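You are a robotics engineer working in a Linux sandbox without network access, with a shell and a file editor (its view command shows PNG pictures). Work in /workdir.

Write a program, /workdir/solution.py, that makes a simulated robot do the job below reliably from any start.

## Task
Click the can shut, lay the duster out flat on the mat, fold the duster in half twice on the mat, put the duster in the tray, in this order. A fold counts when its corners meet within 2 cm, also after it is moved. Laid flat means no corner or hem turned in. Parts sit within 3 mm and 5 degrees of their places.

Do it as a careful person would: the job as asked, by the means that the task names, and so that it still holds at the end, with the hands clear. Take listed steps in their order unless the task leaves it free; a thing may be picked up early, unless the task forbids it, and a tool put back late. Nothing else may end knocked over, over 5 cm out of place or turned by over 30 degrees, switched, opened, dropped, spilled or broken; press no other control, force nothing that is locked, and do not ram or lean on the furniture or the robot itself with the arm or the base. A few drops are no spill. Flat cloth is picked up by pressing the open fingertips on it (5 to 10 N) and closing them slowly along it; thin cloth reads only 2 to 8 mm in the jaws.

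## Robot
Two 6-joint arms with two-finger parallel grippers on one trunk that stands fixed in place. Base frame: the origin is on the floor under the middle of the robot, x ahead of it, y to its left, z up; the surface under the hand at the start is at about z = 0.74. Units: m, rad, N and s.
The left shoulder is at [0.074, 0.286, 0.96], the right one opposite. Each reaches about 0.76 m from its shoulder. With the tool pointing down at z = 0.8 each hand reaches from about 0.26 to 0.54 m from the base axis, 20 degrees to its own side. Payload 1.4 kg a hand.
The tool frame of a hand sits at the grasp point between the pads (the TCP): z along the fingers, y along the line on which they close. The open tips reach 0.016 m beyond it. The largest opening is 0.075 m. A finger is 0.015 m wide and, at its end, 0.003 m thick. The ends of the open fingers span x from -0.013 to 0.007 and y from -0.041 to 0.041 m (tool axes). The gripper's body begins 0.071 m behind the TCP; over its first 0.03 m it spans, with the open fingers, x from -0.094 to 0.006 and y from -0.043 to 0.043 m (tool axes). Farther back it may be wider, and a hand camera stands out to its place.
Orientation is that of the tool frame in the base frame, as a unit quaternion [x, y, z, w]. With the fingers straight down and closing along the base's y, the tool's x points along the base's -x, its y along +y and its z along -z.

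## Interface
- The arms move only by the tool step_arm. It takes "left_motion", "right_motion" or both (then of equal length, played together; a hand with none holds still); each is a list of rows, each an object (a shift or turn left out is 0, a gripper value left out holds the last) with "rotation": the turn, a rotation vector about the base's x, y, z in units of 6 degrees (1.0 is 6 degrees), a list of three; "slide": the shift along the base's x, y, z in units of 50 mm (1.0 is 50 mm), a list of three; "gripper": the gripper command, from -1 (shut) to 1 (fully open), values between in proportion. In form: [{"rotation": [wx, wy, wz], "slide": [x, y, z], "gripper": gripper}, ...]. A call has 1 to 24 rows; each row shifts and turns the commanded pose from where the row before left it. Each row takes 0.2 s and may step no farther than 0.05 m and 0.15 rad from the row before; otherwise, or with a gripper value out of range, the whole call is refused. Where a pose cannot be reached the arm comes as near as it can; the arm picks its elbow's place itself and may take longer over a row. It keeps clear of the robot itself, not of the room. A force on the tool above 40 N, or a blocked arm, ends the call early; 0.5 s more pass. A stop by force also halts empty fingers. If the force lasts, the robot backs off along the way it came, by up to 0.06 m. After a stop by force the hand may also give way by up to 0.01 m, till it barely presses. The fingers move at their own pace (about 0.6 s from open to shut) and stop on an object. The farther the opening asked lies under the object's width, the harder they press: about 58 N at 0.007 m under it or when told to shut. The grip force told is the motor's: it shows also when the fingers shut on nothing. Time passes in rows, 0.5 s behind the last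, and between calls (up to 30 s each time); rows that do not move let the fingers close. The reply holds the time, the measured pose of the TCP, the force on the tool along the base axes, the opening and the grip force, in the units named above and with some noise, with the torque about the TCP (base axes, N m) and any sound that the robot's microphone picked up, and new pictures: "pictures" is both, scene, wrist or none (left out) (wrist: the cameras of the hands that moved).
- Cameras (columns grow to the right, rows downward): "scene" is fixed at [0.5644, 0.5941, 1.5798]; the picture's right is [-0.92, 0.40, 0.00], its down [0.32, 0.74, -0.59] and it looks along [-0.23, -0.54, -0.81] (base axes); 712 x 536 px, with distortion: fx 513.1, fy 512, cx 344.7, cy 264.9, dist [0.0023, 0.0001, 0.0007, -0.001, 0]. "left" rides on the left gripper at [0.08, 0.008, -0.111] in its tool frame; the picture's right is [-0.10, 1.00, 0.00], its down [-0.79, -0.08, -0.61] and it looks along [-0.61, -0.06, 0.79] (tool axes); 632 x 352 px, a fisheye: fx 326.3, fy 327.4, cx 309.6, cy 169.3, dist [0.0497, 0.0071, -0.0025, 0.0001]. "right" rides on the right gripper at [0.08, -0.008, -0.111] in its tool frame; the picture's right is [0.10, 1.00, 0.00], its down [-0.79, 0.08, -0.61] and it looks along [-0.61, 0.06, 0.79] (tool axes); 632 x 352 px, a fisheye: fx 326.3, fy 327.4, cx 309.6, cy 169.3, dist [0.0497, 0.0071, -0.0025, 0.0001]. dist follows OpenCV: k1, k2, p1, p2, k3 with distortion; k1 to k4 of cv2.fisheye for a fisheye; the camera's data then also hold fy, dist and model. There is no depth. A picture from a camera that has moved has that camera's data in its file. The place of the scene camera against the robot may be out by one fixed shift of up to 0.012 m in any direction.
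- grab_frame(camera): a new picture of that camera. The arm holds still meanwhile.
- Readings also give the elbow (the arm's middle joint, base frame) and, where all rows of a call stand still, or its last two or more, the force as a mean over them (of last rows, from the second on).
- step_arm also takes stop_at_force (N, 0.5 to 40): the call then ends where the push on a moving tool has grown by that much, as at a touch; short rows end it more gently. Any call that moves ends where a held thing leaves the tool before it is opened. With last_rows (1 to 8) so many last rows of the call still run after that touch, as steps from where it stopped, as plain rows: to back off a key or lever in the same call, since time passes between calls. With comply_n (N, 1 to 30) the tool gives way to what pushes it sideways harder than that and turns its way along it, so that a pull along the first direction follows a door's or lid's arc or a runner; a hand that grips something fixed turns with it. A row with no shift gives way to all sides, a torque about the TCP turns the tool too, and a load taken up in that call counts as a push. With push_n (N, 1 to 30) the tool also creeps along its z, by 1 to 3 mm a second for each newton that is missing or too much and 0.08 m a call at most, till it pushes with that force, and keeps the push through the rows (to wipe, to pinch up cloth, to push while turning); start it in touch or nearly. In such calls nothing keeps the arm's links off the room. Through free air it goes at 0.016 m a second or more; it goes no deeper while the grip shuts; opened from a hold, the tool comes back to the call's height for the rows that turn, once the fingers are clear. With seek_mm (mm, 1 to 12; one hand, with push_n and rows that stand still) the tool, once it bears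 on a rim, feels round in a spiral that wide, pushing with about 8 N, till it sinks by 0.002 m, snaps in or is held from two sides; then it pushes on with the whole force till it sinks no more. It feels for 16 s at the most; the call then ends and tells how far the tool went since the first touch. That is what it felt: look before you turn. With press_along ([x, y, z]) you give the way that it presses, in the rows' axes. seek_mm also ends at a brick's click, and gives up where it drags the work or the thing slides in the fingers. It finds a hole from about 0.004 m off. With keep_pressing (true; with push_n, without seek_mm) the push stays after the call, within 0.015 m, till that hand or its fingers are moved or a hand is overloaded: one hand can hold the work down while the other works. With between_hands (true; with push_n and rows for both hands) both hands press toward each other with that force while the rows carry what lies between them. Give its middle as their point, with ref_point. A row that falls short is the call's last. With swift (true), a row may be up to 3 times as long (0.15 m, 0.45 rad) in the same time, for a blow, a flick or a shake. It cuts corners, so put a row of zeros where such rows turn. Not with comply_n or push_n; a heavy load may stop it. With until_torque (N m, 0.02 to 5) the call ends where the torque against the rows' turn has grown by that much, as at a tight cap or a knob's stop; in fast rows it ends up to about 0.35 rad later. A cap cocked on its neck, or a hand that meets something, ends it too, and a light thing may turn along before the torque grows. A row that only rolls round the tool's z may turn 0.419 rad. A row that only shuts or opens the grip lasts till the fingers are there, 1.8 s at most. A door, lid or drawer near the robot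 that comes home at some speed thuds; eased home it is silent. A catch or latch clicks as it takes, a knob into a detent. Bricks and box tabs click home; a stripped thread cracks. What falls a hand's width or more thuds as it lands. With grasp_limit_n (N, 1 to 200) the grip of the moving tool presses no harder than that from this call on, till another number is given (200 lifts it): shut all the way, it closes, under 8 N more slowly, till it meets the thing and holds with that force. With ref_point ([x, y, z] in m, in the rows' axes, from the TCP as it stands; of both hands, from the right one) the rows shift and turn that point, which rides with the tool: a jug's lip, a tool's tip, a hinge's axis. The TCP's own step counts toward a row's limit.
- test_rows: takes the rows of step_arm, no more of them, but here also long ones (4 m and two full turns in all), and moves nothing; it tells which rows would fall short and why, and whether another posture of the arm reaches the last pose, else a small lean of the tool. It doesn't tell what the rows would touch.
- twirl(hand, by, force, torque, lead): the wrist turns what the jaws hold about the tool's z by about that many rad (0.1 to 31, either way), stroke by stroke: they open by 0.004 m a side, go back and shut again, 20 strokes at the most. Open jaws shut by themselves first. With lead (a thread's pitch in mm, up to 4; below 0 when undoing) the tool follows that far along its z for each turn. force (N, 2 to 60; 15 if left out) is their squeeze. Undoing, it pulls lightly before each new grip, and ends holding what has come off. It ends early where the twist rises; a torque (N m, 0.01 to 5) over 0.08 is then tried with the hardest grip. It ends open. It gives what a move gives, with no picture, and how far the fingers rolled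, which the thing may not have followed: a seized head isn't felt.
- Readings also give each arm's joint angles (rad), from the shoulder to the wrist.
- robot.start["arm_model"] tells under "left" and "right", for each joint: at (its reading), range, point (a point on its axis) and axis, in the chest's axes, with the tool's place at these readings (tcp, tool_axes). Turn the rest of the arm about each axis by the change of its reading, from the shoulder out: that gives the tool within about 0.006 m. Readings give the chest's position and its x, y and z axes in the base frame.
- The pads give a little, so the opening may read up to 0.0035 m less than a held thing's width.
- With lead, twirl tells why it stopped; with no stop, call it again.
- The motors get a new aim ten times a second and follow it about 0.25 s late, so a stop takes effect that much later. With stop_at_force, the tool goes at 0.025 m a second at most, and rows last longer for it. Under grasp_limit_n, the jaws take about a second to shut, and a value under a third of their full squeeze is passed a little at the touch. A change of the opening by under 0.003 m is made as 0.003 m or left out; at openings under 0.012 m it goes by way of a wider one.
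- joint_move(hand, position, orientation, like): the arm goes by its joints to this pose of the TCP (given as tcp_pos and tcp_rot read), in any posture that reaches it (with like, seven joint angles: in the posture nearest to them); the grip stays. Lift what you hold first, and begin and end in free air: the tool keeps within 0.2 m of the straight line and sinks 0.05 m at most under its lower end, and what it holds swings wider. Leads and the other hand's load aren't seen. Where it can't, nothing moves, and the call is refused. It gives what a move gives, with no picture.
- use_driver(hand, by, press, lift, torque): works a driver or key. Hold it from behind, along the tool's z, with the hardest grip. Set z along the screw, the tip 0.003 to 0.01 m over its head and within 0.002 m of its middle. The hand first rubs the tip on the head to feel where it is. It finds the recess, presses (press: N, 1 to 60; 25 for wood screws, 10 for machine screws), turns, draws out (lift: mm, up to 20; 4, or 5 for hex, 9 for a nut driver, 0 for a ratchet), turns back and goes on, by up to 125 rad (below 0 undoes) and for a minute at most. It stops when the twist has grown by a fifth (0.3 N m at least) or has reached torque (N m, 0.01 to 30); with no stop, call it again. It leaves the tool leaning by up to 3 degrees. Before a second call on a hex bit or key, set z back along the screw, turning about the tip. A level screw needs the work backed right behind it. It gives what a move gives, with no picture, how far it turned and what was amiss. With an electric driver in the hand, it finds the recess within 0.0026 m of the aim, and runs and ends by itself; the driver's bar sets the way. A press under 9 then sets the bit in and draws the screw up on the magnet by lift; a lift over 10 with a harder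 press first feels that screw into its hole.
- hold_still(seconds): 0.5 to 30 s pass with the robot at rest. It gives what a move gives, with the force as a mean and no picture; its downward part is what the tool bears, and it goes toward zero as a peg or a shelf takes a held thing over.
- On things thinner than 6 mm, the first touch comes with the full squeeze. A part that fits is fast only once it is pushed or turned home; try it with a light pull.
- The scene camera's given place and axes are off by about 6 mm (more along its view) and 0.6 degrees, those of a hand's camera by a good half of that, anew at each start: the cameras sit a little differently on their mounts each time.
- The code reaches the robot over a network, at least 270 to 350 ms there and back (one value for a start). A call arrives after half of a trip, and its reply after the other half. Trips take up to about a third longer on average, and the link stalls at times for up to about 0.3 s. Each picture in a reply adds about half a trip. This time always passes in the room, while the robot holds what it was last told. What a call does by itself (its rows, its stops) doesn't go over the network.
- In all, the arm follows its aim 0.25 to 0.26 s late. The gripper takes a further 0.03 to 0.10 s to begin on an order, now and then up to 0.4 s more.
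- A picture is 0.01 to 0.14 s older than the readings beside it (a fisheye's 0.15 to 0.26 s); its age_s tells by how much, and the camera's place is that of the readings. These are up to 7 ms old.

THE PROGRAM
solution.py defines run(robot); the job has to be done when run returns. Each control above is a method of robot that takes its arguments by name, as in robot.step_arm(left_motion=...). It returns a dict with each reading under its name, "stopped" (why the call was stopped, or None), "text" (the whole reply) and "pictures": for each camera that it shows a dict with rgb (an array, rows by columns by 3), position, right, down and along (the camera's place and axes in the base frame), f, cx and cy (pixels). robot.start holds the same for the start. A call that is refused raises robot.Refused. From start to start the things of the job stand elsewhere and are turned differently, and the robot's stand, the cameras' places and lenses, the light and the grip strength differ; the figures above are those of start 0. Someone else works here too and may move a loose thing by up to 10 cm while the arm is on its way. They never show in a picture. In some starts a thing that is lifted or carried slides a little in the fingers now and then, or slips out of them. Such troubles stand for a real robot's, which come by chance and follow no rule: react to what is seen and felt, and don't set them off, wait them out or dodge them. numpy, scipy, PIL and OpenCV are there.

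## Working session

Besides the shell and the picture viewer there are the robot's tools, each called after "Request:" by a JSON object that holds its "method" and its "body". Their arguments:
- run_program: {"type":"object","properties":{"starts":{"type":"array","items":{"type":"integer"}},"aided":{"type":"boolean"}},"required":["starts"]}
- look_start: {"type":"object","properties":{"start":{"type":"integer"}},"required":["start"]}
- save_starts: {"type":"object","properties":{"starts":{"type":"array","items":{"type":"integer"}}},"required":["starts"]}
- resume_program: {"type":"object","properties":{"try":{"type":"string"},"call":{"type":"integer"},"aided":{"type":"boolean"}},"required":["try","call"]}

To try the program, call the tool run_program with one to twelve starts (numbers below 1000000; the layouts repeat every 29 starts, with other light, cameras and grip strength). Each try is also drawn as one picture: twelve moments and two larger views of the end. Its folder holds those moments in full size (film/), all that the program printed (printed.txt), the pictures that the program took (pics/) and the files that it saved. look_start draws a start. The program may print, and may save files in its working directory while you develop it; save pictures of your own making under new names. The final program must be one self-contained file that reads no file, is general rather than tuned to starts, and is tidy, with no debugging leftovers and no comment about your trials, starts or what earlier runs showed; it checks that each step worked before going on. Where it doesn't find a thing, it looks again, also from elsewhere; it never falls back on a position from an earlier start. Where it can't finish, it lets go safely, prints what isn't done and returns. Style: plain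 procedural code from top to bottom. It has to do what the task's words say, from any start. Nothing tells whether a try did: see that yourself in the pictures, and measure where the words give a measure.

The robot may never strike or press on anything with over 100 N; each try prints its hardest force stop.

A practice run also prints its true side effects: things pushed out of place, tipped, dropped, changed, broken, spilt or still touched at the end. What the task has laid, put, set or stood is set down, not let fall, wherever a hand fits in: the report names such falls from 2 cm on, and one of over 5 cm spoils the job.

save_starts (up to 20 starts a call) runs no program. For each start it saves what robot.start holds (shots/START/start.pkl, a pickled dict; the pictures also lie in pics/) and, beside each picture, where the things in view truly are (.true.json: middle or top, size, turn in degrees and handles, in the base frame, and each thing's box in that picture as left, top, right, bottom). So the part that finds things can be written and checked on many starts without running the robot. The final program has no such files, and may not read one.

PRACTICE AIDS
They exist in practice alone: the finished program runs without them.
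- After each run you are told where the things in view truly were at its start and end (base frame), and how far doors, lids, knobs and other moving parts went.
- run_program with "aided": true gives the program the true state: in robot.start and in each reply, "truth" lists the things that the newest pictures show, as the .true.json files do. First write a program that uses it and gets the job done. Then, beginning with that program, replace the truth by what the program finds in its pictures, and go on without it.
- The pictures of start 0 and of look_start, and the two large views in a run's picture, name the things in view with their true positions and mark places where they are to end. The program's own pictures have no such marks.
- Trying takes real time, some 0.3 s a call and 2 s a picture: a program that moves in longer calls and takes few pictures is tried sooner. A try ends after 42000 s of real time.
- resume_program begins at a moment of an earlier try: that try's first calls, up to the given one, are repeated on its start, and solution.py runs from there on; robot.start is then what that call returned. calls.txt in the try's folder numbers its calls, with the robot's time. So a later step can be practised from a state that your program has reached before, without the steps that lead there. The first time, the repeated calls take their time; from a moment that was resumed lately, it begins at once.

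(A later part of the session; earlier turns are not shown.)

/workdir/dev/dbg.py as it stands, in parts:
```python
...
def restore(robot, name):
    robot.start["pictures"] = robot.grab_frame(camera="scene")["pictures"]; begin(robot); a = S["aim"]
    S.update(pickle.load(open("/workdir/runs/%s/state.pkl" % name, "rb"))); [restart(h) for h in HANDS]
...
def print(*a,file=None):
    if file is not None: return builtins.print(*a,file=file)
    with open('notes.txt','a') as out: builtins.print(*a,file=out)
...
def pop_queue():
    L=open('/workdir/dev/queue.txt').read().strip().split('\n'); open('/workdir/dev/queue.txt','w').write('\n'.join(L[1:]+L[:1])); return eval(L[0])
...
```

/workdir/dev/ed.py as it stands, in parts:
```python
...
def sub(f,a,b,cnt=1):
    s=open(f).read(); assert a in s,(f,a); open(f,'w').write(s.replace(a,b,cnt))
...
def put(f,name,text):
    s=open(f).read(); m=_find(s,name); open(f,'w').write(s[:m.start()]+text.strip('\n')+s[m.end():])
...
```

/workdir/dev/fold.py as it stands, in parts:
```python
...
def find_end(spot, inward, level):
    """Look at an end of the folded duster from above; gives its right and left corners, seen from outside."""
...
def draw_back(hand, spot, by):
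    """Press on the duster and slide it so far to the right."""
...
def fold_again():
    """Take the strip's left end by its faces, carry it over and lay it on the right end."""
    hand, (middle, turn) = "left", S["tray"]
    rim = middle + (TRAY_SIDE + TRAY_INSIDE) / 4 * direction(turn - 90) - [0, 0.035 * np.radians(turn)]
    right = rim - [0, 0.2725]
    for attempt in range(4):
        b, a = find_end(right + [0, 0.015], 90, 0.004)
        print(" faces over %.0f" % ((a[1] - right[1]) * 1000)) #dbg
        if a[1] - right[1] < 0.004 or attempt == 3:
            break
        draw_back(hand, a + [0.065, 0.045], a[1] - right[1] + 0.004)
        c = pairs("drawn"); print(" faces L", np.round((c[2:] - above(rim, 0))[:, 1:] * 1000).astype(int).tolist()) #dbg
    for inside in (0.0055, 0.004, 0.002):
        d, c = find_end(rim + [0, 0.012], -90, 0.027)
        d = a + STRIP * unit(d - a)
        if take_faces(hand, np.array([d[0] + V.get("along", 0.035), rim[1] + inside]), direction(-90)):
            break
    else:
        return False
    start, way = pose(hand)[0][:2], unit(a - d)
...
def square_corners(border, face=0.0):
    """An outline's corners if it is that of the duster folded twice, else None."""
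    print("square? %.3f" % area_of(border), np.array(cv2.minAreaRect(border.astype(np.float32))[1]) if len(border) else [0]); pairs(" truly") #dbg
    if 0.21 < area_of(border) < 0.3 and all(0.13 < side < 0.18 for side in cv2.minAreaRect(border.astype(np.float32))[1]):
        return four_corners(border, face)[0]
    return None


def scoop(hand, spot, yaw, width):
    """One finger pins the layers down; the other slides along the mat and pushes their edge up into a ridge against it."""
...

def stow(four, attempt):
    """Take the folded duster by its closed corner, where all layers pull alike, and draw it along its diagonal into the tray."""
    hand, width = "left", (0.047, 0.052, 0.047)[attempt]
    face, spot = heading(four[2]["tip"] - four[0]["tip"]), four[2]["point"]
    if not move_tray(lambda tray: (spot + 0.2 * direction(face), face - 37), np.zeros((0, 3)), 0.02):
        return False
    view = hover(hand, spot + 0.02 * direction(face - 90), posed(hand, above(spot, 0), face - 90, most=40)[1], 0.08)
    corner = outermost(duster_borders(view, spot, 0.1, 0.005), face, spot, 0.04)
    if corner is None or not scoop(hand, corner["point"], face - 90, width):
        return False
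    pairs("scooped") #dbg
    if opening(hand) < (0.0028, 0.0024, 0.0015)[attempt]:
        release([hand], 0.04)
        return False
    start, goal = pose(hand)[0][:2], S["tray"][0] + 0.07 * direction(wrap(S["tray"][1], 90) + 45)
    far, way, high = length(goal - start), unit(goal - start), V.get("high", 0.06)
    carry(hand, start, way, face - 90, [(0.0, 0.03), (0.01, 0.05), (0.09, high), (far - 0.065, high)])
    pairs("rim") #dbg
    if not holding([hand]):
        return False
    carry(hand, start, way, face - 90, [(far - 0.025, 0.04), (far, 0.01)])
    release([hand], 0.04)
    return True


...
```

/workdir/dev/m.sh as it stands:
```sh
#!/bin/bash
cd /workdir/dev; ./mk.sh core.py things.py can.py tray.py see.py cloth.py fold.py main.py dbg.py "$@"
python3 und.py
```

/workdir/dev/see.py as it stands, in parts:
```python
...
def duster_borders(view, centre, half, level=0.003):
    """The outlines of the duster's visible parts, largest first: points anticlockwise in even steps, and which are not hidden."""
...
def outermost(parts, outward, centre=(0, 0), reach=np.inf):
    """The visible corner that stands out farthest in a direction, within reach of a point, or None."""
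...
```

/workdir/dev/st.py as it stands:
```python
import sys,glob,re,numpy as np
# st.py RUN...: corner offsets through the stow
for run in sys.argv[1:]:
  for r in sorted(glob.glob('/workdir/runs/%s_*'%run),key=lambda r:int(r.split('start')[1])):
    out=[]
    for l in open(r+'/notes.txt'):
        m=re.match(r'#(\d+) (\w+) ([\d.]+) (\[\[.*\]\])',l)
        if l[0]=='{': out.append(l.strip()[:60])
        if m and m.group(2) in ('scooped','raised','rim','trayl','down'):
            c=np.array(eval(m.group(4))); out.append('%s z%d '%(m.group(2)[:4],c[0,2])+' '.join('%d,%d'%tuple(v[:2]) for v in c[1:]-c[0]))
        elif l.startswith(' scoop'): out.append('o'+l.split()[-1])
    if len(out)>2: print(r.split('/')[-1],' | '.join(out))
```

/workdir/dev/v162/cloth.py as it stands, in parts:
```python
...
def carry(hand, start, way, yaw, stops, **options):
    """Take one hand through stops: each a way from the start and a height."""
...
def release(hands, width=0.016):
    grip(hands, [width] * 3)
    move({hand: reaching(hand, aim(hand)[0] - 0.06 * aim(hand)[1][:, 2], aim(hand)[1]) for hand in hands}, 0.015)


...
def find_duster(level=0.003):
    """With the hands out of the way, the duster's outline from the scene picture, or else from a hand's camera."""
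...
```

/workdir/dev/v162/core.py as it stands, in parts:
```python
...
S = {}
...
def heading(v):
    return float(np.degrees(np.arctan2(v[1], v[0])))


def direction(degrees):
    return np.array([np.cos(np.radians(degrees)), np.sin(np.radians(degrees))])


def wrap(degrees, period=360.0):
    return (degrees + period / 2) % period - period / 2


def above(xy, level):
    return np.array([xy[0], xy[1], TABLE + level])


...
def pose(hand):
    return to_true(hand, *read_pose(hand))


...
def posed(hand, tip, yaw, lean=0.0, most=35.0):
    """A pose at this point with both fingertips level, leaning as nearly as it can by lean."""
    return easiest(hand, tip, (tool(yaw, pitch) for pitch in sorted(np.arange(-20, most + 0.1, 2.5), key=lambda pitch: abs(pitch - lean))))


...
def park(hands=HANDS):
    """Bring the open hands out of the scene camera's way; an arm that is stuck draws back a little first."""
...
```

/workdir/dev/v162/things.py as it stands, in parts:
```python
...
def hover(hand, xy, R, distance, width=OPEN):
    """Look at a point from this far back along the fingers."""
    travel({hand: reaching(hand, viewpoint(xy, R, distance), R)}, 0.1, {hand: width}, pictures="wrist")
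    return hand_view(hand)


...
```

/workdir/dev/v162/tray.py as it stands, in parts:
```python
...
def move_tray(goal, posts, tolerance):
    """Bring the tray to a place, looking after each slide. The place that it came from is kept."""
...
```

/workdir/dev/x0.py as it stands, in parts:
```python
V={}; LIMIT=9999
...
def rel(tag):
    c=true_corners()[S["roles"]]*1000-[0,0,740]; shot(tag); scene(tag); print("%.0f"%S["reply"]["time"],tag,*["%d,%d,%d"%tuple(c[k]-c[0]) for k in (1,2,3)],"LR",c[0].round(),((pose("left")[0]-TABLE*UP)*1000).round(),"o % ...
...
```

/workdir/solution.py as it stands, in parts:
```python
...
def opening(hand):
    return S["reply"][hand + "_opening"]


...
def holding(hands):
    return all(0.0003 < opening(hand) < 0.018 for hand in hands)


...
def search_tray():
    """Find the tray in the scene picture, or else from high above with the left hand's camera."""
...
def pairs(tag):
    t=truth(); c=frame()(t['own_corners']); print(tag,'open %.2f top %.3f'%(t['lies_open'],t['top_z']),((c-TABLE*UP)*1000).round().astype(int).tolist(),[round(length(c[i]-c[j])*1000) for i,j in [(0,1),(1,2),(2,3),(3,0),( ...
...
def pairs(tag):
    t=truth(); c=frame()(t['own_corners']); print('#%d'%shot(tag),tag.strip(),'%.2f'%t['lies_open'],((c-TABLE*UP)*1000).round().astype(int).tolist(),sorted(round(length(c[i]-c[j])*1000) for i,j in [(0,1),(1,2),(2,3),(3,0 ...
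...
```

View /workdir/tmp/a.png

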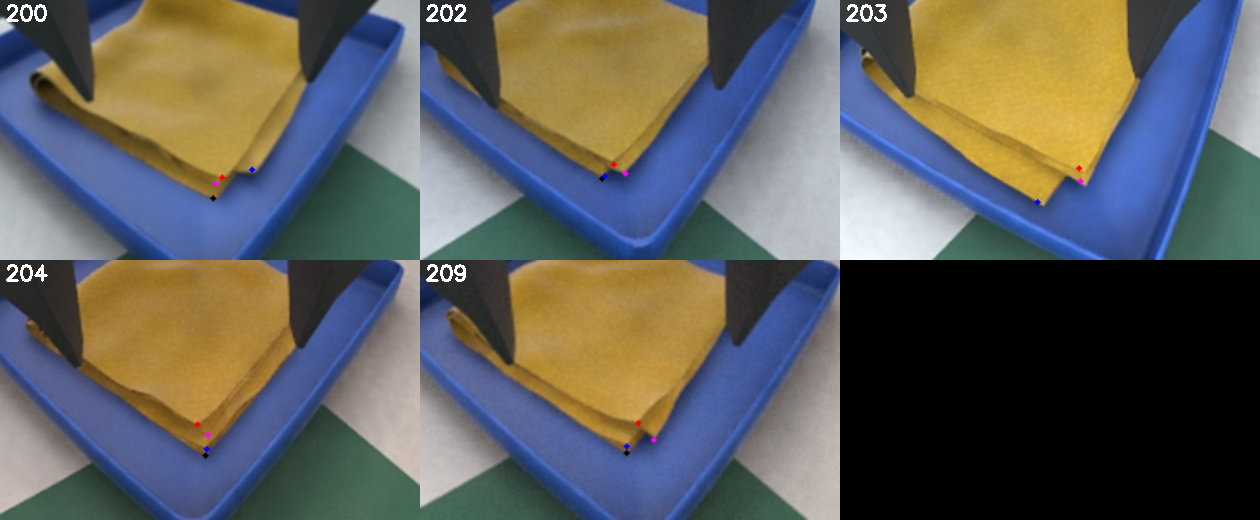

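```bash
cd /workdir/dev; python3 st.py $(seq 125 158) | cut -c1-210 | tail -70
```

```text
134_start70 {'p': [('r', 0.014, 0.05, 30, 0.012, 14, 0.0005, -1), ('l',  | o3.3 | o0.0
135_start70 {'p': [('r', 0.014, 0.06, 15, 0.012, 14, 0.0005, 1), ('l', 0 | o8.9 | o3.7
141_start133 o4.0 | o3.7 | scoo z5 0,2 0,-5 3,3 | rim z9 0,1 3,-1 -3,4 | tray z10 -1,0 2,-2 -5,6
141_start134 o8.1 | o4.4 | scoo z3 -1,3 5,-16 9,-11 | rim z6 2,1 29,-11 29,-8 | tray z7 3,0 27,-14 27,-9
141_start135 o7.7 | o4.0 | scoo z1 -1,2 0,-7 3,-2 | rim z5 0,-1 7,-10 5,-7 | tray z5 0,-1 6,-10 2,-6
141_start137 o7.6 | o2.5 | scoo z1 -2,-1 3,-2 7,3 | o5.0 | scoo z1 -2,-1 2,-3 4,1 | rim z5 1,-3 6,-4 5,2 | tray z5 0,-2 5,-3 4,4
141_start140 o4.4 | o4.4 | scoo z1 -3,3 1,0 4,6 | rim z5 -3,0 2,4 -1,6 | tray z5 -2,0 2,3 -2,11
141_start144 o4.2 | o3.6 | scoo z3 -6,-1 -2,1 0,8 | rim z7 -3,-4 1,-1 -6,14 | tray z7 -3,-4 1,-1 -8,15
144_start138 o2.9 | o4.3 | o4.0 | scoo z1 -14,7 -18,0 -4,26 | rim z5 -13,0 -10,-5 -13,22 | tray z5 -12,1 -11,-5 -13,26
144_start142 o5.9 | o4.6 | scoo z1 -6,2 -5,-6 -2,1 | rim z5 -1,-2 2,-10 1,-5 | tray z5 -1,-2 0,-8 0,-3
144_start143 o2.9 | o5.2 | o8.2 | o4.2 | scoo z1 -5,2 -1,0 3,6 | rim z5 -1,-5 8,-7 4,7 | tray z5 0,-5 7,-6 3,10
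144_start146 o3.1 | o6.5 | o3.9 | scoo z5 -5,2 -4,-5 2,3 | rim z8 -4,-2 -3,-4 -3,1 | tray z9 -4,-2 -3,-5 -5,3
144_start149 o3.3 | o4.4 | o3.7 | scoo z1 0,1 -1,1 -1,8 | rim z5 0,0 0,-1 -5,3 | tray z5 0,-1 -1,-1 -5,7
151_start152 o3.3 | o6.9 | o5.1 | o4.2 | scoo z1 -8,3 -7,0 -3,5 | rim z5 -3,-1 -1,-2 -4,3 | tray z5 -3,0 -1,0 -4,7
151_start153 o3.0 | o4.4 | o3.0 | o3.3 | o3.7 | o3.3 | scoo z1 -2,3 -1,-9 1,-4 | rim z7 -1,-1 11,-6 7,2 | tray z6 0,-1 11,-6 6,4
151_start155 o2.8 | o8.8 | o5.0 | scoo z6 -3,-1 -2,4 0,10 | rim z15 -3,-2 -2,5 -5,8 | tray z14 -3,-2 -1,6 -6,12 | o6.8
151_start156 o3.4 | o6.1 | o4.9 | scoo z1 -3,0 -4,3 -4,13 | rim z5 0,-3 -2,-2 -2,3 | tray z5 0,-3 -3,0 -4,9
151_start157 o2.7 | o2.3 | o4.2 | o3.8 | scoo z1 -1,0 0,-3 3,4 | rim z5 1,-1 6,-5 2,0 | tray z5 0,-1 4,-5 0,3
151_start158 o3.8 | o5.1 | scoo z1 -6,1 0,-11 4,-4 | rim z5 -1,-3 15,-9 11,-2 | tray z5 -2,-3 13,-11 10,-3 | o8.6 | o4.8 | scoo z1 -3,-1 2,3 5,8 | rim z6 3,-3 12,6 13,9 | tray z6 2,-3 12,5 11,9
151_start159 o7.4 | o3.3 | scoo z1 -9,0 0,4 1,9 | rim z7 -1,-2 13,7 14,14 | tray z7 0,-1 13,7 14,14 | o3.7 | o3.7 | scoo z3 -21,-14 -11,-14 -8,-11 | rim z13 -4,-11 11,-4 12,-5 | tray z13 -6,-12 8,-5 9,-5
151_start160 o6.2 | o3.8 | scoo z2 -6,3 1,1 8,4 | rim z8 -1,-1 7,-3 10,1 | tray z9 -2,-1 6,0 7,5
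151_start161 o3.1 | o7.6 | o4.5 | o3.4 | scoo z1 -6,-3 -12,6 -6,14 | rim z5 -1,-2 -14,3 -16,8 | tray z5 -2,-2 -14,4 -16,13 | o3.4 | o7.6 | o7.0 | scoo z1 -2,7 6,-7 12,10 | rim z5 -3,6 20,-12 17,0 | tray z5 -1,6
151_start162 o3.1 | o5.0 | o4.2 | scoo z4 -3,3 -6,-2 -3,5 | rim z6 -3,-2 -5,-10 -9,-7 | tray z7 -3,-2 -6,-9 -10,-2
152_start1000 o4.6 | o3.7 | o8.0 | o3.9
152_start1001 o3.2 | o7.4 | o3.4 | o7.0 | o3.2 | o6.1 | o4.0
152_start1002 o8.4 | o2.9 | o4.0 | o10.7
152_start1003 o5.3 | o8.6 | o4.9 | o8.4 | o3.6 | o2.9
152_start1005 o3.3 | o3.5 | o4.0
152_start1007 o3.0 | o6.2 | o4.6
152_start1008 o2.7 | o3.6 | o9.0
152_start1009 o4.1 | o2.7 | o3.8 | o3.9 | o3.2
152_start1011 o10.2 | o4.0 | o3.4 | o2.8 | o4.3 | o3.7 | o3.7 | o2.8
```

```bash
cd /workdir/dev; cat x0.py callat.sh; for r in 163_start203 163_start209 162_start190 161_start182 159_start171 159_start172; do echo $r; grep -n "shut<scoop" ../runs/$r/log.txt | head -1 | cut -c1-100; t=$(grep "shut<scoop" ../runs/$r/log.txt | head -1 | cut -d' ' -f1); ./callat.sh $r $t; done; grep -A6 "shut<scoop" ../runs/163_start203/log.txt | cut -c1-120
```

```text
V={}; LIMIT=9999
def setup(): pass
def rel(tag):
    c=true_corners()[S["roles"]]*1000-[0,0,740]; shot(tag); scene(tag); print("%.0f"%S["reply"]["time"],tag,*["%d,%d,%d"%tuple(c[k]-c[0]) for k in (1,2,3)],"LR",c[0].round(),((pose("left")[0]-TABLE*UP)*1000).round(),"o %.1f"%(opening("left")*1000))
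def scene(tag):
    COUNT[0]+=1; cv2.imwrite("z%03d_%s.jpg"%(COUNT[0],tag),LAST[0]["rgb"][...,::-1])
#!/bin/bash
awk -v t=$2 '$2>=t-3 && $2<=t+3' /workdir/runs/$1/calls.txt | tr '\n' ';'; echo
163_start203
211:533 shut<scoop l [435 109   1] d[-11  -3 -19] y-43 p1 r-6.3 f[5 0 8] o4.7  
254 530.9 s step_arm;255 532.1 s step_arm;256 533.1 s step_arm;257 533.5 s grab_frame;258 533.9 s grab_frame;
163_start209
245:666 shut<scoop l [452 207   0] d[-11  -6 -18] y-42 p1 r-6.3 f[ 4  1 10] o4.2  
287 664.2 s step_arm;288 665.5 s step_arm;289 666.5 s step_arm;290 667.0 s grab_frame;291 667.5 s grab_frame;
162_start190
234:575 shut<scoop l [437 113   1] d[-13   1 -19] y-40 p0 r-6.5 f[ 4  0 10] o3.7  
277 572.7 s step_arm;278 573.9 s step_arm;279 575.0 s step_arm;280 575.3 s grab_frame;281 575.7 s grab_frame;
161_start182
236:662 shut<scoop l [426 209   1] d[ -9  -7 -18] y-38 p0 r-6.3 f[-3  3  8] o3.4  
276 659.8 s step_arm;277 661.2 s step_arm;278 662.2 s step_arm;279 662.6 s grab_frame;280 663.1 s grab_frame;
159_start171
220:570 shut<scoop l [470 293   1] d[-10  -6 -18] y-36 p0 r-6.1 f[3 0 9] o4.0  
261 567.2 s step_arm;262 568.5 s step_arm;263 569.5 s step_arm;264 569.8 s grab_frame;265 570.3 s grab_frame;
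159_start172
281:703 shut<scoop l [442 100   1] d[ -8  -6 -18] y-39 p1 r-5.7 f[4 1 9] o3.8  
324 701.0 s step_arm;325 702.3 s step_arm;326 703.4 s step_arm;327 703.8 s grab_frame;328 704.3 s grab_frame;
533 shut<scoop l [435 109   1] d[-11  -3 -19] y-43 p1 r-6.3 f[5 0 8] o4.7  
539 carry<stow l [591 288  48] d[-1 -3  0] y-42 p19 r-0.4 f[-6  0 -1] o2.7  
542 carry<stow l [635 334  14] d[-2  1 -4] y-43 p32 r-0.5 f[-7 -1  2] o2.7  
544 release<stow l [636 334  11] d[-3  0 -1] y-43 p32 r-0.2 f[-5 -2  1] o39.7  
546 release<stow l [615 356  60] d[-6  0  0] y-42 p33 r0.7 f[ 6  1 -2] o39.7  
549 travel<park l [222 411 232] d[-2 -1 -2] y19 p-0 r0.2 f[2 1 1] o74.7 r [ 222 -413  232] d[-2  3 -2] y-20 p-0 r-0.3 f[
552 travel<hover l [492 280 185] d[-2  1  0] y-3 p10 r0.3 f[-4  0  0] o74.7  
```

```bash
cd /workdir/dev; grep -n "def clear_mat" -A5 v152/tray.py; for r in 151_start152 151_start156 151_start159 141_start134 144_start149 151_start162; do echo $r;  grep -B1 -A2 -m1 "carry<stow" ../runs/$r/log.txt | cut -c1-90; done; for r in 163_start203 163_start209 162_start190 161_start182; do t=$(grep -m1 "== twice" ../runs/$r/notes.txt | cut -d= -f4); echo $r $t; ./callat.sh $r $t; done
```

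```text
64:def clear_mat():
65-    """Slide the tray off the mat, to its left."""
66-    x, y, turn, _, half = S["mat"]
67-    return move_tray(lambda tray: (np.array([np.clip(tray[0][0], x - 0.05, 0.5), y + half + 0.145]), np.degrees(turn)), np.zeros((0, 3)), 0.015)
151_start152
1166 shut<scoop l [436 183   1] d[ -3  -1 -19] y-42 p0 r-6.7 f[1 0 9] o4.2  
1169 carry<stow l [440 190  38] d[3 0 0] y-42 p-1 r-0.7 f[-1  0 -2] o3.9  
1176 carry<stow l [465 533  93] d[ 1  1 -3] y-41 p-0 r-0.6 f[-5 -3 -1] o3.9  
1179 carry<stow l [500 574  14] d[-2 -3 -4] y-41 p15 r0.4 f[-1 -2  1] o3.6  
151_start156
1098 shut<scoop l [451 110   0] d[ -9  -3 -19] y-41 p0 r-6.9 f[-3  3  6] o4.9  
1101 carry<stow l [455 117  33] d[2 0 0] y-41 p-1 r-0.5 f[ 0 -1 -2] o4.9  
1107 carry<stow l [502 438  95] d[ 3  0 -5] y-41 p-0 r-0.4 f[-6 -2 -1] o4.9  
1110 carry<stow l [533 475  15] d[ 4 -1 -5] y-41 p10 r-0.2 f[-2  0  2] o4.9  
151_start159
1119 shut<scoop l [449  91   2] d[ -7   0 -19] y-44 p0 r-5.5 f[ 4 -1  9] o3.3  
1123 carry<stow l [448  97  31] d[8 2 0] y-44 p-1 r-0.6 f[ 0 -1 -2] o3.3  
1130 carry<stow l [413 428  94] d[ 6  2 -4] y-40 p0 r-0.3 f[-4 -2  0] o3.3  
1133 carry<stow l [443 463  14] d[ 6  4 -4] y-40 p0 r-0.1 f[-4 -2  1] o3.3  
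141_start134
486 shut<scoop l [447  73   0] d[ -7   0 -19] y-48 p0 r-6.4 f[ 4 -1  8] o4.4  
489 carry<stow l [453  79  34] d[1 1 0] y-48 p-0 r-0.2 f[-1  1 -2] o2.6  
496 carry<stow l [505 432  91] d[ 2 -1 -1] y-40 p-0 r0.2 f[-4 -1  0] o2.6  
499 carry<stow l [535 469  14] d[ 2 -1 -4] y-40 p5 r0.1 f[-5 -2  1] o2.6  
144_start149
533 shut<scoop l [432  97  -1] d[ -4   0 -19] y-48 p0 r-6.1 f[4 0 6] o3.7  
536 carry<stow l [436 103  36] d[4 1 0] y-48 p-1 r-0.7 f[ 0 -1 -2] o3.5  
543 carry<stow l [485 437  95] d[ 2  1 -5] y-39 p-0 r-0.4 f[-4 -1  0] o3.5  
546 carry<stow l [516 473  14] d[ 1  2 -4] y-39 p-0 r-0.2 f[-6 -2  0] o3.5  
151_start162
539 shut<scoop l [441  84  -1] d[ -8   4 -18] y-46 p0 r-5.9 f[ 2  0 11] o4.2  
543 carry<stow l [445  90  32] d[3 1 0] y-46 p-1 r-0.8 f[ 1 -1 -2] o3.9  
550 carry<stow l [502 420  95] d[ 1  3 -5] y-41 p-0 r-0.6 f[-5 -2 -1] o3.9  
553 carry<stow l [534 458  16] d[-1  2 -6] y-41 p3 r-0.1 f[-3 -2  0] o3.9  
163_start203 486
230 485.9 s step_arm;231 486.2 s grab_frame;232 487.2 s grab_frame;233 487.7 s grab_frame;
163_start209 602
259 601.7 s step_arm;260 602.5 s grab_frame;
162_start190 527
250 527.1 s step_arm;251 527.5 s grab_frame;252 528.5 s grab_frame;253 529.0 s grab_frame;
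161_start182 598
249 598.0 s step_arm;250 598.8 s grab_frame;
```

```bash
cd /workdir/dev; cat > e73.py <<'EOF'
def run(robot):
    P=pop_queue(); print(P); V.update(P); restore(robot, P["run"]); park()
    four=square_corners(find_duster()[0]); globals()["pairs"]=rel
    hand, width = "left", 0.047
    face, spot = heading(four[2]["tip"] - four[0]["tip"]), four[2]["point"]
    if "dx" in P: move_tray(lambda tray: (np.array([spot[0]+P["dx"], tray[0][1]]), 0), np.zeros((0, 3)), 0.02)
    view = hover(hand, spot + 0.02 * direction(face - 90), posed(hand, above(spot, 0), face - 90, most=40)[1], 0.08)
    corner = outermost(duster_borders(view, spot, 0.1, 0.005), face, spot, 0.04)
    scoop(hand, corner["point"], face - 90, width); rel("scooped")
    carry(hand, pose(hand)[0][:2], direction(face), face - 90, [(0.0, 0.03), (0.01, 0.045)])
    middle, face = S["tray"][0], wrap(S["tray"][1], 90) + P.get("face",50); h=P.get("high",0.09)
    carry(hand, middle, direction(face), face - 90, [(-0.15, h-0.02)]); rel("before")
    carry(hand, middle, direction(face), face - 90, [(-0.06, h), (P.get("upto",0.01), h)]); rel("rim")
    carry(hand, middle, direction(face), face - 90, [(P.get("end",0.058)-0.018, 0.03), (P.get("end",0.058), 0.01)])
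    release([hand], 0.04); park(); rel("end")
EOF
cat > queue.txt <<'EOF'
dict(run="163_start203",dx=0.04)
dict(run="163_start203")
dict(run="162_start190",dx=0.04)
dict(run="162_start190")
dict(run="163_start209",dx=0.04)
dict(run="163_start209")
EOF
./m.sh x0.py e73.py
```

```text
dups ['play', 'fold_once', 'run', 'report', 'pairs']
shadow cloth in layer_gap
undefined run {'refusal'}
```

Request:
{"method": "resume_program", "body": {"try": "163_start203", "call": 230, "aided": true}}

```text
start 203: the program ran to its end; ended at 558 s after 43 calls; force stops 0; side effects: none; picture: runs/164_start203/film.png
truly, at the start (base frame, m): wax can middle [0.321, -0.156, 0.759], turned -100.0 degrees; wax can lid middle [0.328, -0.326, 0.746], turned 99.0 degrees; duster middle [0.478, -0.141, 0.76], its own corners [[0.409, -0.117, 0.741], [0.409, -0.22, 0.752], [0.515, -0.112, 0.741], [0.473, -0.033, 0.742]], 24% lying open; mat top [0.41, 0.055, 0.74], turned -90.0 degrees; tray top [0.426, 0.296, 0.744], turned -91.0 degrees; crayon middle [0.321, -0.411, 0.748], turned -20.0 degrees; tray middle [0.426, 0.296, 0.755], turned -91.0 degrees
truly, at the end (base frame, m): wax can middle [0.322, -0.167, 0.759], turned -100.0 degrees; wax can lid middle [0.322, -0.167, 0.777], turned 138.0 degrees; duster middle [0.491, 0.381, 0.752], its own corners [[0.447, 0.289, 0.753], [0.445, 0.297, 0.747], [0.446, 0.299, 0.745], [0.448, 0.292, 0.756]], 24% lying open; mat top [0.41, 0.055, 0.74], turned -90.0 degrees; tray top [0.493, 0.378, 0.744], turned -89.0 degrees; crayon middle [0.321, -0.411, 0.748], turned -20.0 degrees; tray middle [0.493, 0.378, 0.755], turned -89.0 degrees; blue shorts middle [0.425, -0.675, 0.766], its own corners (two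 of the hem, then the upper outer ends) [[0.453, -0.598, 0.741], [0.461, -0.775, 0.741], [0.42, -0.664, 0.761], [0.45, -0.655, 0.768]], the middle of its top edge [0.465, -0.604, 0.765], 21% lying open
```

Request:
{"method": "resume_program", "body": {"try": "163_start203", "call": 230, "aided": true}}

```text
start 203: the program ran to its end; ended at 534 s after 30 calls; force stops 0; side effects: none; picture: runs/165_start203/film.png
truly, at the start (base frame, m): wax can middle [0.321, -0.156, 0.759], turned -100.0 degrees; wax can lid middle [0.328, -0.326, 0.746], turned 99.0 degrees; duster middle [0.478, -0.141, 0.76], its own corners [[0.409, -0.117, 0.741], [0.409, -0.22, 0.752], [0.515, -0.112, 0.741], [0.473, -0.033, 0.742]], 24% lying open; mat top [0.41, 0.055, 0.74], turned -90.0 degrees; tray top [0.426, 0.296, 0.744], turned -91.0 degrees; crayon middle [0.321, -0.411, 0.748], turned -20.0 degrees; tray middle [0.426, 0.296, 0.755], turned -91.0 degrees
truly, at the end (base frame, m): wax can middle [0.322, -0.167, 0.759], turned -100.0 degrees; wax can lid middle [0.322, -0.167, 0.777], turned 138.0 degrees; duster middle [0.384, 0.374, 0.75], its own corners [[0.326, 0.289, 0.754], [0.326, 0.297, 0.747], [0.33, 0.298, 0.745], [0.328, 0.295, 0.756]], 24% lying open; mat top [0.41, 0.055, 0.74], turned -90.0 degrees; tray top [0.385, 0.371, 0.744], turned -90.0 degrees; crayon middle [0.321, -0.411, 0.748], turned -20.0 degrees; tray middle [0.385, 0.371, 0.755], turned -90.0 degrees; blue shorts middle [0.425, -0.675, 0.766], its own corners (two of the hem, then the upper outer ends) [[0.453, -0.598, 0.741], [0.461, -0.775, 0.741], [0.42, -0.664, 0.761], [0.45, -0.655, 0.768]], the middle of its top edge [0.465, -0.604, 0.765],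 21% lying open
```

Request:
{"method": "resume_program", "body": {"try": "162_start190", "call": 250, "aided": true}}

```text
start 190: the program ran to its end; ended at 602 s after 46 calls; force stops 0; side effects: none; picture: runs/166_start190/film.png
truly, at the start (base frame, m): wax can middle [0.38, -0.133, 0.759], turned 4.0 degrees; wax can lid middle [0.343, -0.285, 0.746], turned 61.0 degrees; duster middle [0.525, -0.232, 0.756], its own corners [[0.46, -0.195, 0.741], [0.428, -0.286, 0.751], [0.578, -0.216, 0.741], [0.534, -0.131, 0.741]], 29% lying open; mat top [0.46, 0.055, 0.74], turned -90.0 degrees; tray top [0.555, 0.282, 0.744], turned -115.0 degrees; crayon middle [0.371, -0.411, 0.748], turned -20.0 degrees; tray middle [0.555, 0.282, 0.755], turned -115.0 degrees
truly, at the end (base frame, m): wax can middle [0.384, -0.163, 0.759], turned 5.0 degrees; wax can lid middle [0.384, -0.163, 0.777], turned 70.0 degrees; duster middle [0.495, 0.372, 0.75], its own corners [[0.457, 0.279, 0.757], [0.437, 0.295, 0.75], [0.437, 0.296, 0.746], [0.447, 0.291, 0.761]], 26% lying open; mat top [0.46, 0.055, 0.74], turned -90.0 degrees; tray top [0.497, 0.369, 0.744], turned -89.0 degrees; crayon middle [0.371, -0.411, 0.748], turned -20.0 degrees; tray middle [0.497, 0.369, 0.755], turned -89.0 degrees; blue shorts middle [0.475, -0.675, 0.766], its own corners (two of the hem, then the upper outer ends) [[0.503, -0.598, 0.741], [0.511, -0.775, 0.741], [0.47, -0.664, 0.761], [0.5, -0.655, 0.768]], the middle of its top edge [0.515, -0.604, 0.765], 21% lying open
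```

Request:
{"method": "resume_program", "body": {"try": "162_start190", "call": 250, "aided": true}}

```text
start 190: the program ran to its end; ended at 579 s after 33 calls; force stops 0; side effects: none; picture: runs/167_start190/film.png
truly, at the start (base frame, m): wax can middle [0.38, -0.133, 0.759], turned 4.0 degrees; wax can lid middle [0.343, -0.285, 0.746], turned 61.0 degrees; duster middle [0.525, -0.232, 0.756], its own corners [[0.46, -0.195, 0.741], [0.428, -0.286, 0.751], [0.578, -0.216, 0.741], [0.534, -0.131, 0.741]], 29% lying open; mat top [0.46, 0.055, 0.74], turned -90.0 degrees; tray top [0.555, 0.282, 0.744], turned -115.0 degrees; crayon middle [0.371, -0.411, 0.748], turned -20.0 degrees; tray middle [0.555, 0.282, 0.755], turned -115.0 degrees
truly, at the end (base frame, m): wax can middle [0.384, -0.163, 0.759], turned 5.0 degrees; wax can lid middle [0.384, -0.163, 0.777], turned 70.0 degrees; duster middle [0.397, 0.366, 0.75], its own corners [[0.369, 0.27, 0.758], [0.349, 0.281, 0.75], [0.35, 0.282, 0.746], [0.358, 0.281, 0.761]], 26% lying open; mat top [0.46, 0.055, 0.74], turned -90.0 degrees; tray top [0.395, 0.369, 0.744], turned -89.0 degrees; crayon middle [0.371, -0.411, 0.748], turned -20.0 degrees; tray middle [0.395, 0.369, 0.755], turned -89.0 degrees; blue shorts middle [0.475, -0.675, 0.766], its own corners (two of the hem, then the upper outer ends) [[0.503, -0.598, 0.741], [0.511, -0.775, 0.741], [0.47, -0.664, 0.761], [0.5, -0.655, 0.768]], the middle of its top edge [0.515, -0.604, 0.765], 21% lying open
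```

```bash
cd /workdir/dev; for r in $(ls -d ../runs/* | tail -4); do echo $r; grep -v "^#\|square" $r/notes.txt; done
```

```text
../runs/164_start203
{'run': '163_start203', 'dx': 0.04}
 scoop slid 2 o 4.1
537 scooped -3,2,2 -3,-3,8 1,-2,12 LR [324. -10.   1.] [436. 104.   1.] o 4.1
544 before -6,0,2 -2,-5,7 0,-1,11 LR [370. 138.   1.] [402. 267.  73.] o 3.9
548 rim -1,-1,2 0,-9,8 1,-6,11 LR [441. 290.   5.] [504. 390.  94.] o 3.9
558 end -1,-1,2 0,-10,8 1,-7,11 LR [446. 296.   5.] [225. 410. 234.] o 74.9
../runs/165_start203
{'run': '163_start203'}
 scoop slid 2 o 3.7
512 scooped -4,3,2 -4,-3,8 0,0,11 LR [324. -10.   1.] [434. 109.   1.] o 3.7
519 before -6,0,2 -1,-4,8 -2,0,10 LR [297. 138.   1.] [292. 259.  74.] o 3.4
523 rim -4,0,2 -4,-7,9 -3,-1,11 LR [330. 293.   5.] [394. 382.  94.] o 3.4
533 end -4,0,2 -4,-8,9 -2,-2,11 LR [330. 295.   5.] [222. 412. 236.] o 75.0
../runs/166_start190
{'run': '162_start190', 'dx': 0.04}
 scoop slid 1 o 4.8
581 scooped -2,5,5 10,-14,11 7,0,13 LR [322.  -3.   1.] [437. 112.   1.] o 4.8
587 before -3,3,5 16,-8,10 7,1,14 LR [352. 137.   1.] [396. 256.  71.] o 2.7
591 rim 0,-1,5 20,-18,11 11,-8,16 LR [430. 294.   5.] [498. 382.  94.] o 2.7
601 end 0,0,4 19,-17,11 9,-5,15 LR [431. 295.   6.] [222. 410. 237.] o 74.8
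../runs/167_start190
{'run': '162_start190'}
 scoop slid 5 o 3.6
557 scooped -1,5,5 10,-14,10 7,0,13 LR [321.  -3.   1.] [441. 111.   1.] o 3.6
564 before -4,2,4 19,1,10 5,6,15 LR [315. 131.   1.] [295. 253.  72.] o 3.4
568 rim -1,0,4 19,-11,11 8,-3,16 LR [346. 280.   5.] [398. 377.  94.] o 3.4
578 end -1,0,4 18,-12,12 7,-1,15 LR [344. 281.   6.] [224. 409. 234.] o 75.0
```

```bash
cd /workdir/dev; ls -ld --time-style=full-iso ../runs/16[4-7]_*/{solution.py,notes.txt,film.png} | cut -c30-; cat > /tmp/e.py <<'EOF'
exec(open('ed.py').read())
put('fold.py','stow','''
def stow(four, attempt):
    """Take the folded duster by its closed corner, where all layers pull alike, and draw it over the rim into the tray."""
    hand, width = "left", (0.047, 0.052, 0.047)[attempt]
    S["tray"] = search_tray() or S["tray"]
    face, spot = heading(four[2]["tip"] - four[0]["tip"]), four[2]["point"]
    view = hover(hand, spot + 0.02 * direction(face - 90), posed(hand, above(spot, 0), face - 90, most=40)[1], 0.08)
    corner = outermost(duster_borders(view, spot, 0.1, 0.005), face, spot, 0.04)
    if corner is None or not scoop(hand, corner["point"], face - 90, width):
        return False
    pairs("scooped") #dbg
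    if opening(hand) < (0.0028, 0.0024, 0.0015)[attempt]:
        release([hand], 0.04)
        return False
    carry(hand, pose(hand)[0][:2], direction(face), face - 90, [(0.0, 0.03), (0.01, 0.045)])
    middle, face = S["tray"][0], S["tray"][1] + 50
    carry(hand, middle, direction(face), face - 90, [(-0.15, 0.07), (-0.06, 0.09), (0.01, 0.09)])
    pairs("rim") #dbg
    if not holding([hand]):
        return False
    carry(hand, middle, direction(face), face - 90, [(0.04, 0.03), (0.058, 0.01)])
    release([hand], 0.04)
    return True
''')
sub('fold.py','''    right = rim - [0, 0.2725]
    for attempt in range(4):
        b, a = find_end(right + [0, 0.015], 90, 0.004)
        print(" faces over %.0f" % ((a[1] - right[1]) * 1000)) #dbg
        if a[1] - right[1] < 0.004 or attempt == 3:
            break
        draw_back(hand, a + [0.065, 0.045], a[1] - right[1] + 0.004)
''','''    right = rim - [0, 0.267]
    for attempt in range(4):
        b, a = find_end(right + [0, 0.01], 90, 0.004)
        over = (a[1] + b[1]) / 2 - right[1]
        print(" faces over %.0f/%.0f" % (over * 1000, (b[1] - a[1]) * 1000)) #dbg
        if over < 0.003 or attempt == 3:
            break
        draw_back(hand, a + [0.07, 0.045], over + 0.002)
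''')
EOF
python3 /tmp/e.py; grep -E "tail|hang|regrip|crept|pinch|next|truly" ../runs/163_start205/notes.txt | tail -24 | cut -c1-130; echo;  grep -E "tail|hang|regrip|crept|pinch|next|truly" ../runs/163_start211/notes.txt | cut -c1-130; python3 sh.py 7 163 'truly|wedge' 208 210 211 201
```

```text
590 1970-01-01 00:00:00.000000000 +0000 ../runs/164_start203/film.png
465 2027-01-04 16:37:31.014712445 +0000 ../runs/164_start203/notes.txt
081 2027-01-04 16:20:07.117138642 +0000 ../runs/164_start203/solution.py
942 1970-01-01 00:00:00.000000000 +0000 ../runs/165_start203/film.png
453 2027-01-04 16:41:09.657905401 +0000 ../runs/165_start203/notes.txt
081 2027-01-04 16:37:57.686302052 +0000 ../runs/165_start203/solution.py
330 1970-01-01 00:00:00.000000000 +0000 ../runs/166_start190/film.png
466 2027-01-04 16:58:49.241823274 +0000 ../runs/166_start190/notes.txt
081 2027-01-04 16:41:41.804798502 +0000 ../runs/166_start190/solution.py
103 1970-01-01 00:00:00.000000000 +0000 ../runs/167_start190/film.png
453 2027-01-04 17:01:31.143398775 +0000 ../runs/167_start190/notes.txt
081 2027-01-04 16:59:13.088842843 +0000 ../runs/167_start190/solution.py
 pinch left take_side w 46 roll 0.0/0.8 lean -0 off -3 4 z 0.2 up 21 o 2.2
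#24 truly t=537 0.46 [26, 1, 27, 1, 26, 27] z [4 1 0 3]
 pinch right take_patch w 40 roll 0.0/0.3 lean -0 off 0 -0 z 2.7 up 16 o 0.0
 pinch right take_patch w 40 roll 0.0/-0.1 lean -0 off -0 -0 z 2.0 up 12 o 1.9
#25 hang 0.15 [18, 19, 15, 14, 4, 30] z [21 39 20 11]
 tail (array([0.357, 0.139]), 107, (0.025, 0.12), 0.26)
#26 hang 0.17 [18, 20, 15, 14, 3, 30] z [22 39 20 12]
 regrip (array([0.325, 0.066]), 73, (0.08, 0.06))
 crept 4 0.0019
#27 hang 0.17 [16, 12, 23, 20, 4, 33] z [22 10 19 42]
 tail (array([0.45 , 0.114]), 180, (0, 0), 0.254)
#28 hang 0.15 [16, 10, 26, 20, 8, 35] z [23  9 18 43]
 regrip (array([0.392, 0.071]), 180, (0, 0))
 crept 5 0.0019
#29 hang 0.12 [16, 18, 23, 10, 31, 14] z [12 26 42 20]
 tail (array([0.401, 0.128]), 86, (0.04, 0.025), 0.25)
#30 hang 0.12 [18, 17, 26, 9, 33, 14] z [10 26 43 19]
 regrip (array([0.382, 0.04 ]), 118, (0.08, 0.08))
 crept 3 0.0015
#31 hang 0.11 [22, 14, 18, 19, 34, 8] z [42 21  9 24]
 tail (array([0.358, 0.109]), 97, (0.06, 0.04), 0.23)
#32 hang 0.10 [24, 13, 16, 21, 35, 10] z [42 20  8 21]
 regrip (array([ 0.365, -0.003]), 85, (0.04, 0.025))
 crept 2 0.0019

#1 truly t=111 0.24 [8, 16, 8, 11, 9, 19] z [0 2 0 0]
 crept 2 0.0015
#2 hang 0.16 [27, 25, 14, 12, 2, 38] z [17 43 19  5]
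 tail (array([0.417, 0.288]), 88, (0.12, 0.08), 0.337)
 pinch left <genexpr> w 40 roll -1.9/-2.0 lean -0 off 0 -1 z 0.9 up 20 o 0.4
 pinch left <genexpr> w 40 roll 0.0/0.3 lean -0 off 0 2 z 0.7 up 21 o 0.0
 pinch left <genexpr> w 40 roll -3.2/-2.8 lean 0 off 2 3 z 1.2 up 19 o 0.0
#3 hang 0.16 [27, 25, 16, 13, 6, 39] z [16 43 18  5]
 regrip (array([0.32, 0.15]), 180, (0, 0))
 pinch right take_corner w 58 roll 0.0/0.2 lean 18 off 1 -0 z 2.5 up 5 o 2.4
#4 hang 0.14 [15, 4, 19, 8, 12, 22] z [27 13 15 34]
 tail (array([0.391, 0.18 ]), 180, (0, 0), 0.232)
#5 hang 0.14 [19, 4, 21, 7, 15, 25] z [29 14 17 35]
 regrip (array([0.405, 0.158]), 124, (0.08, 0.04))
 crept 6 0.0018
#6 hang 0.11 [21, 6, 17, 5, 16, 23] z [15 35 30 13]
 tail (array([0.397, 0.207]), 82, (0.08, 0.06), 0.252)
#7 hang 0.14 [23, 6, 18, 4, 16, 25] z [14 34 29 12]
 regrip (array([0.389, 0.047]), 97, (0.08, 0.12))
 pinch right take_corner w 58 roll 0.0/0.2 lean 5 off -4 1 z -1.7 up 30 o 2.9
#8 hang 0.11 [22, 16, 15, 24, 36, 11] z [42 20  6 19]
 tail (array([0.453, 0.21 ]), 110, (0.08, 0.12), 0.279)
 pinch left <genexpr> w 40 roll -1.9/-1.8 lean -0 off 1 1 z -0.3 up 17 o 2.2
 next (array([0.381, 0.191]), 61, (0.04, 0.0), 0.229)
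 pinch left take_corner w 58 roll 0.0/0.4 lean -0 off 0 -0 z 2.6 up 19 o 2.9
#10 truly t=576 0.41 [25, 19, 21, 26, 38, 5] z [2 0 3 5]
 pinch left take_patch w 40 roll 0.0/-0.5 lean -0 off 0 -2 z 4.0 up 28 o 1.8
#11 hang 0.15 [13, 15, 21, 25, 6, 33] z [19 12 22 44]
 regrip (array([0.37 , 0.068]), 180, (0, 0))
 crept 5 0.0024
#12 hang 0.16 [20, 23, 12, 17, 6, 33] z [24 42 19  9]
 tail (array([0.344, 0.239]), 118, (0.04, 0.08), 0.284)
 pinch left <genexpr> w 40 roll -1.5/-1.6 lean -0 off 1 -0 z 2.6 up 27 o 3.3
 next (array([0.335, 0.115]), 180, (0, 0), 0.211)
#14 hang 0.17 [20, 23, 12, 19, 8, 33] z [22 41 18  8]
 regrip (array([0.352, 0.153]), 88, (0.025, 0.06))
 crept 5 0.0018
#15 hang 0.16 [22, 17, 25, 18, 8, 34] z [27 11 20 44]
 tail (array([0.469, 0.176]), 112, (0.08, 0.04), 0.248)
#16 hang 0.15 [19, 14, 24, 17, 8, 33] z [26 11 19 43]
 regrip (array([0.383, 0.058]), 87, (0.04, 0.06))
 crept 1 0.0015
#17 hang 0.12 [7, 13, 18, 23, 8, 25] z [35 40 28 17]
 tail (array([0.456, 0.173]), 95, (0.025, 0.06), 0.241)
 pinch left <genexpr> w 40 roll -1.8/-2.0 lean 0 off 0 -0 z 3.8 up 19 o 2.9
 next (array([0.402, 0.259]), 180, (0, 0), 0.271)
 pinch left take_corner w 58 roll 0.0/-0.0 lean -0 off 0 -0 z 2.0 up 22 o 2.9
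25
```

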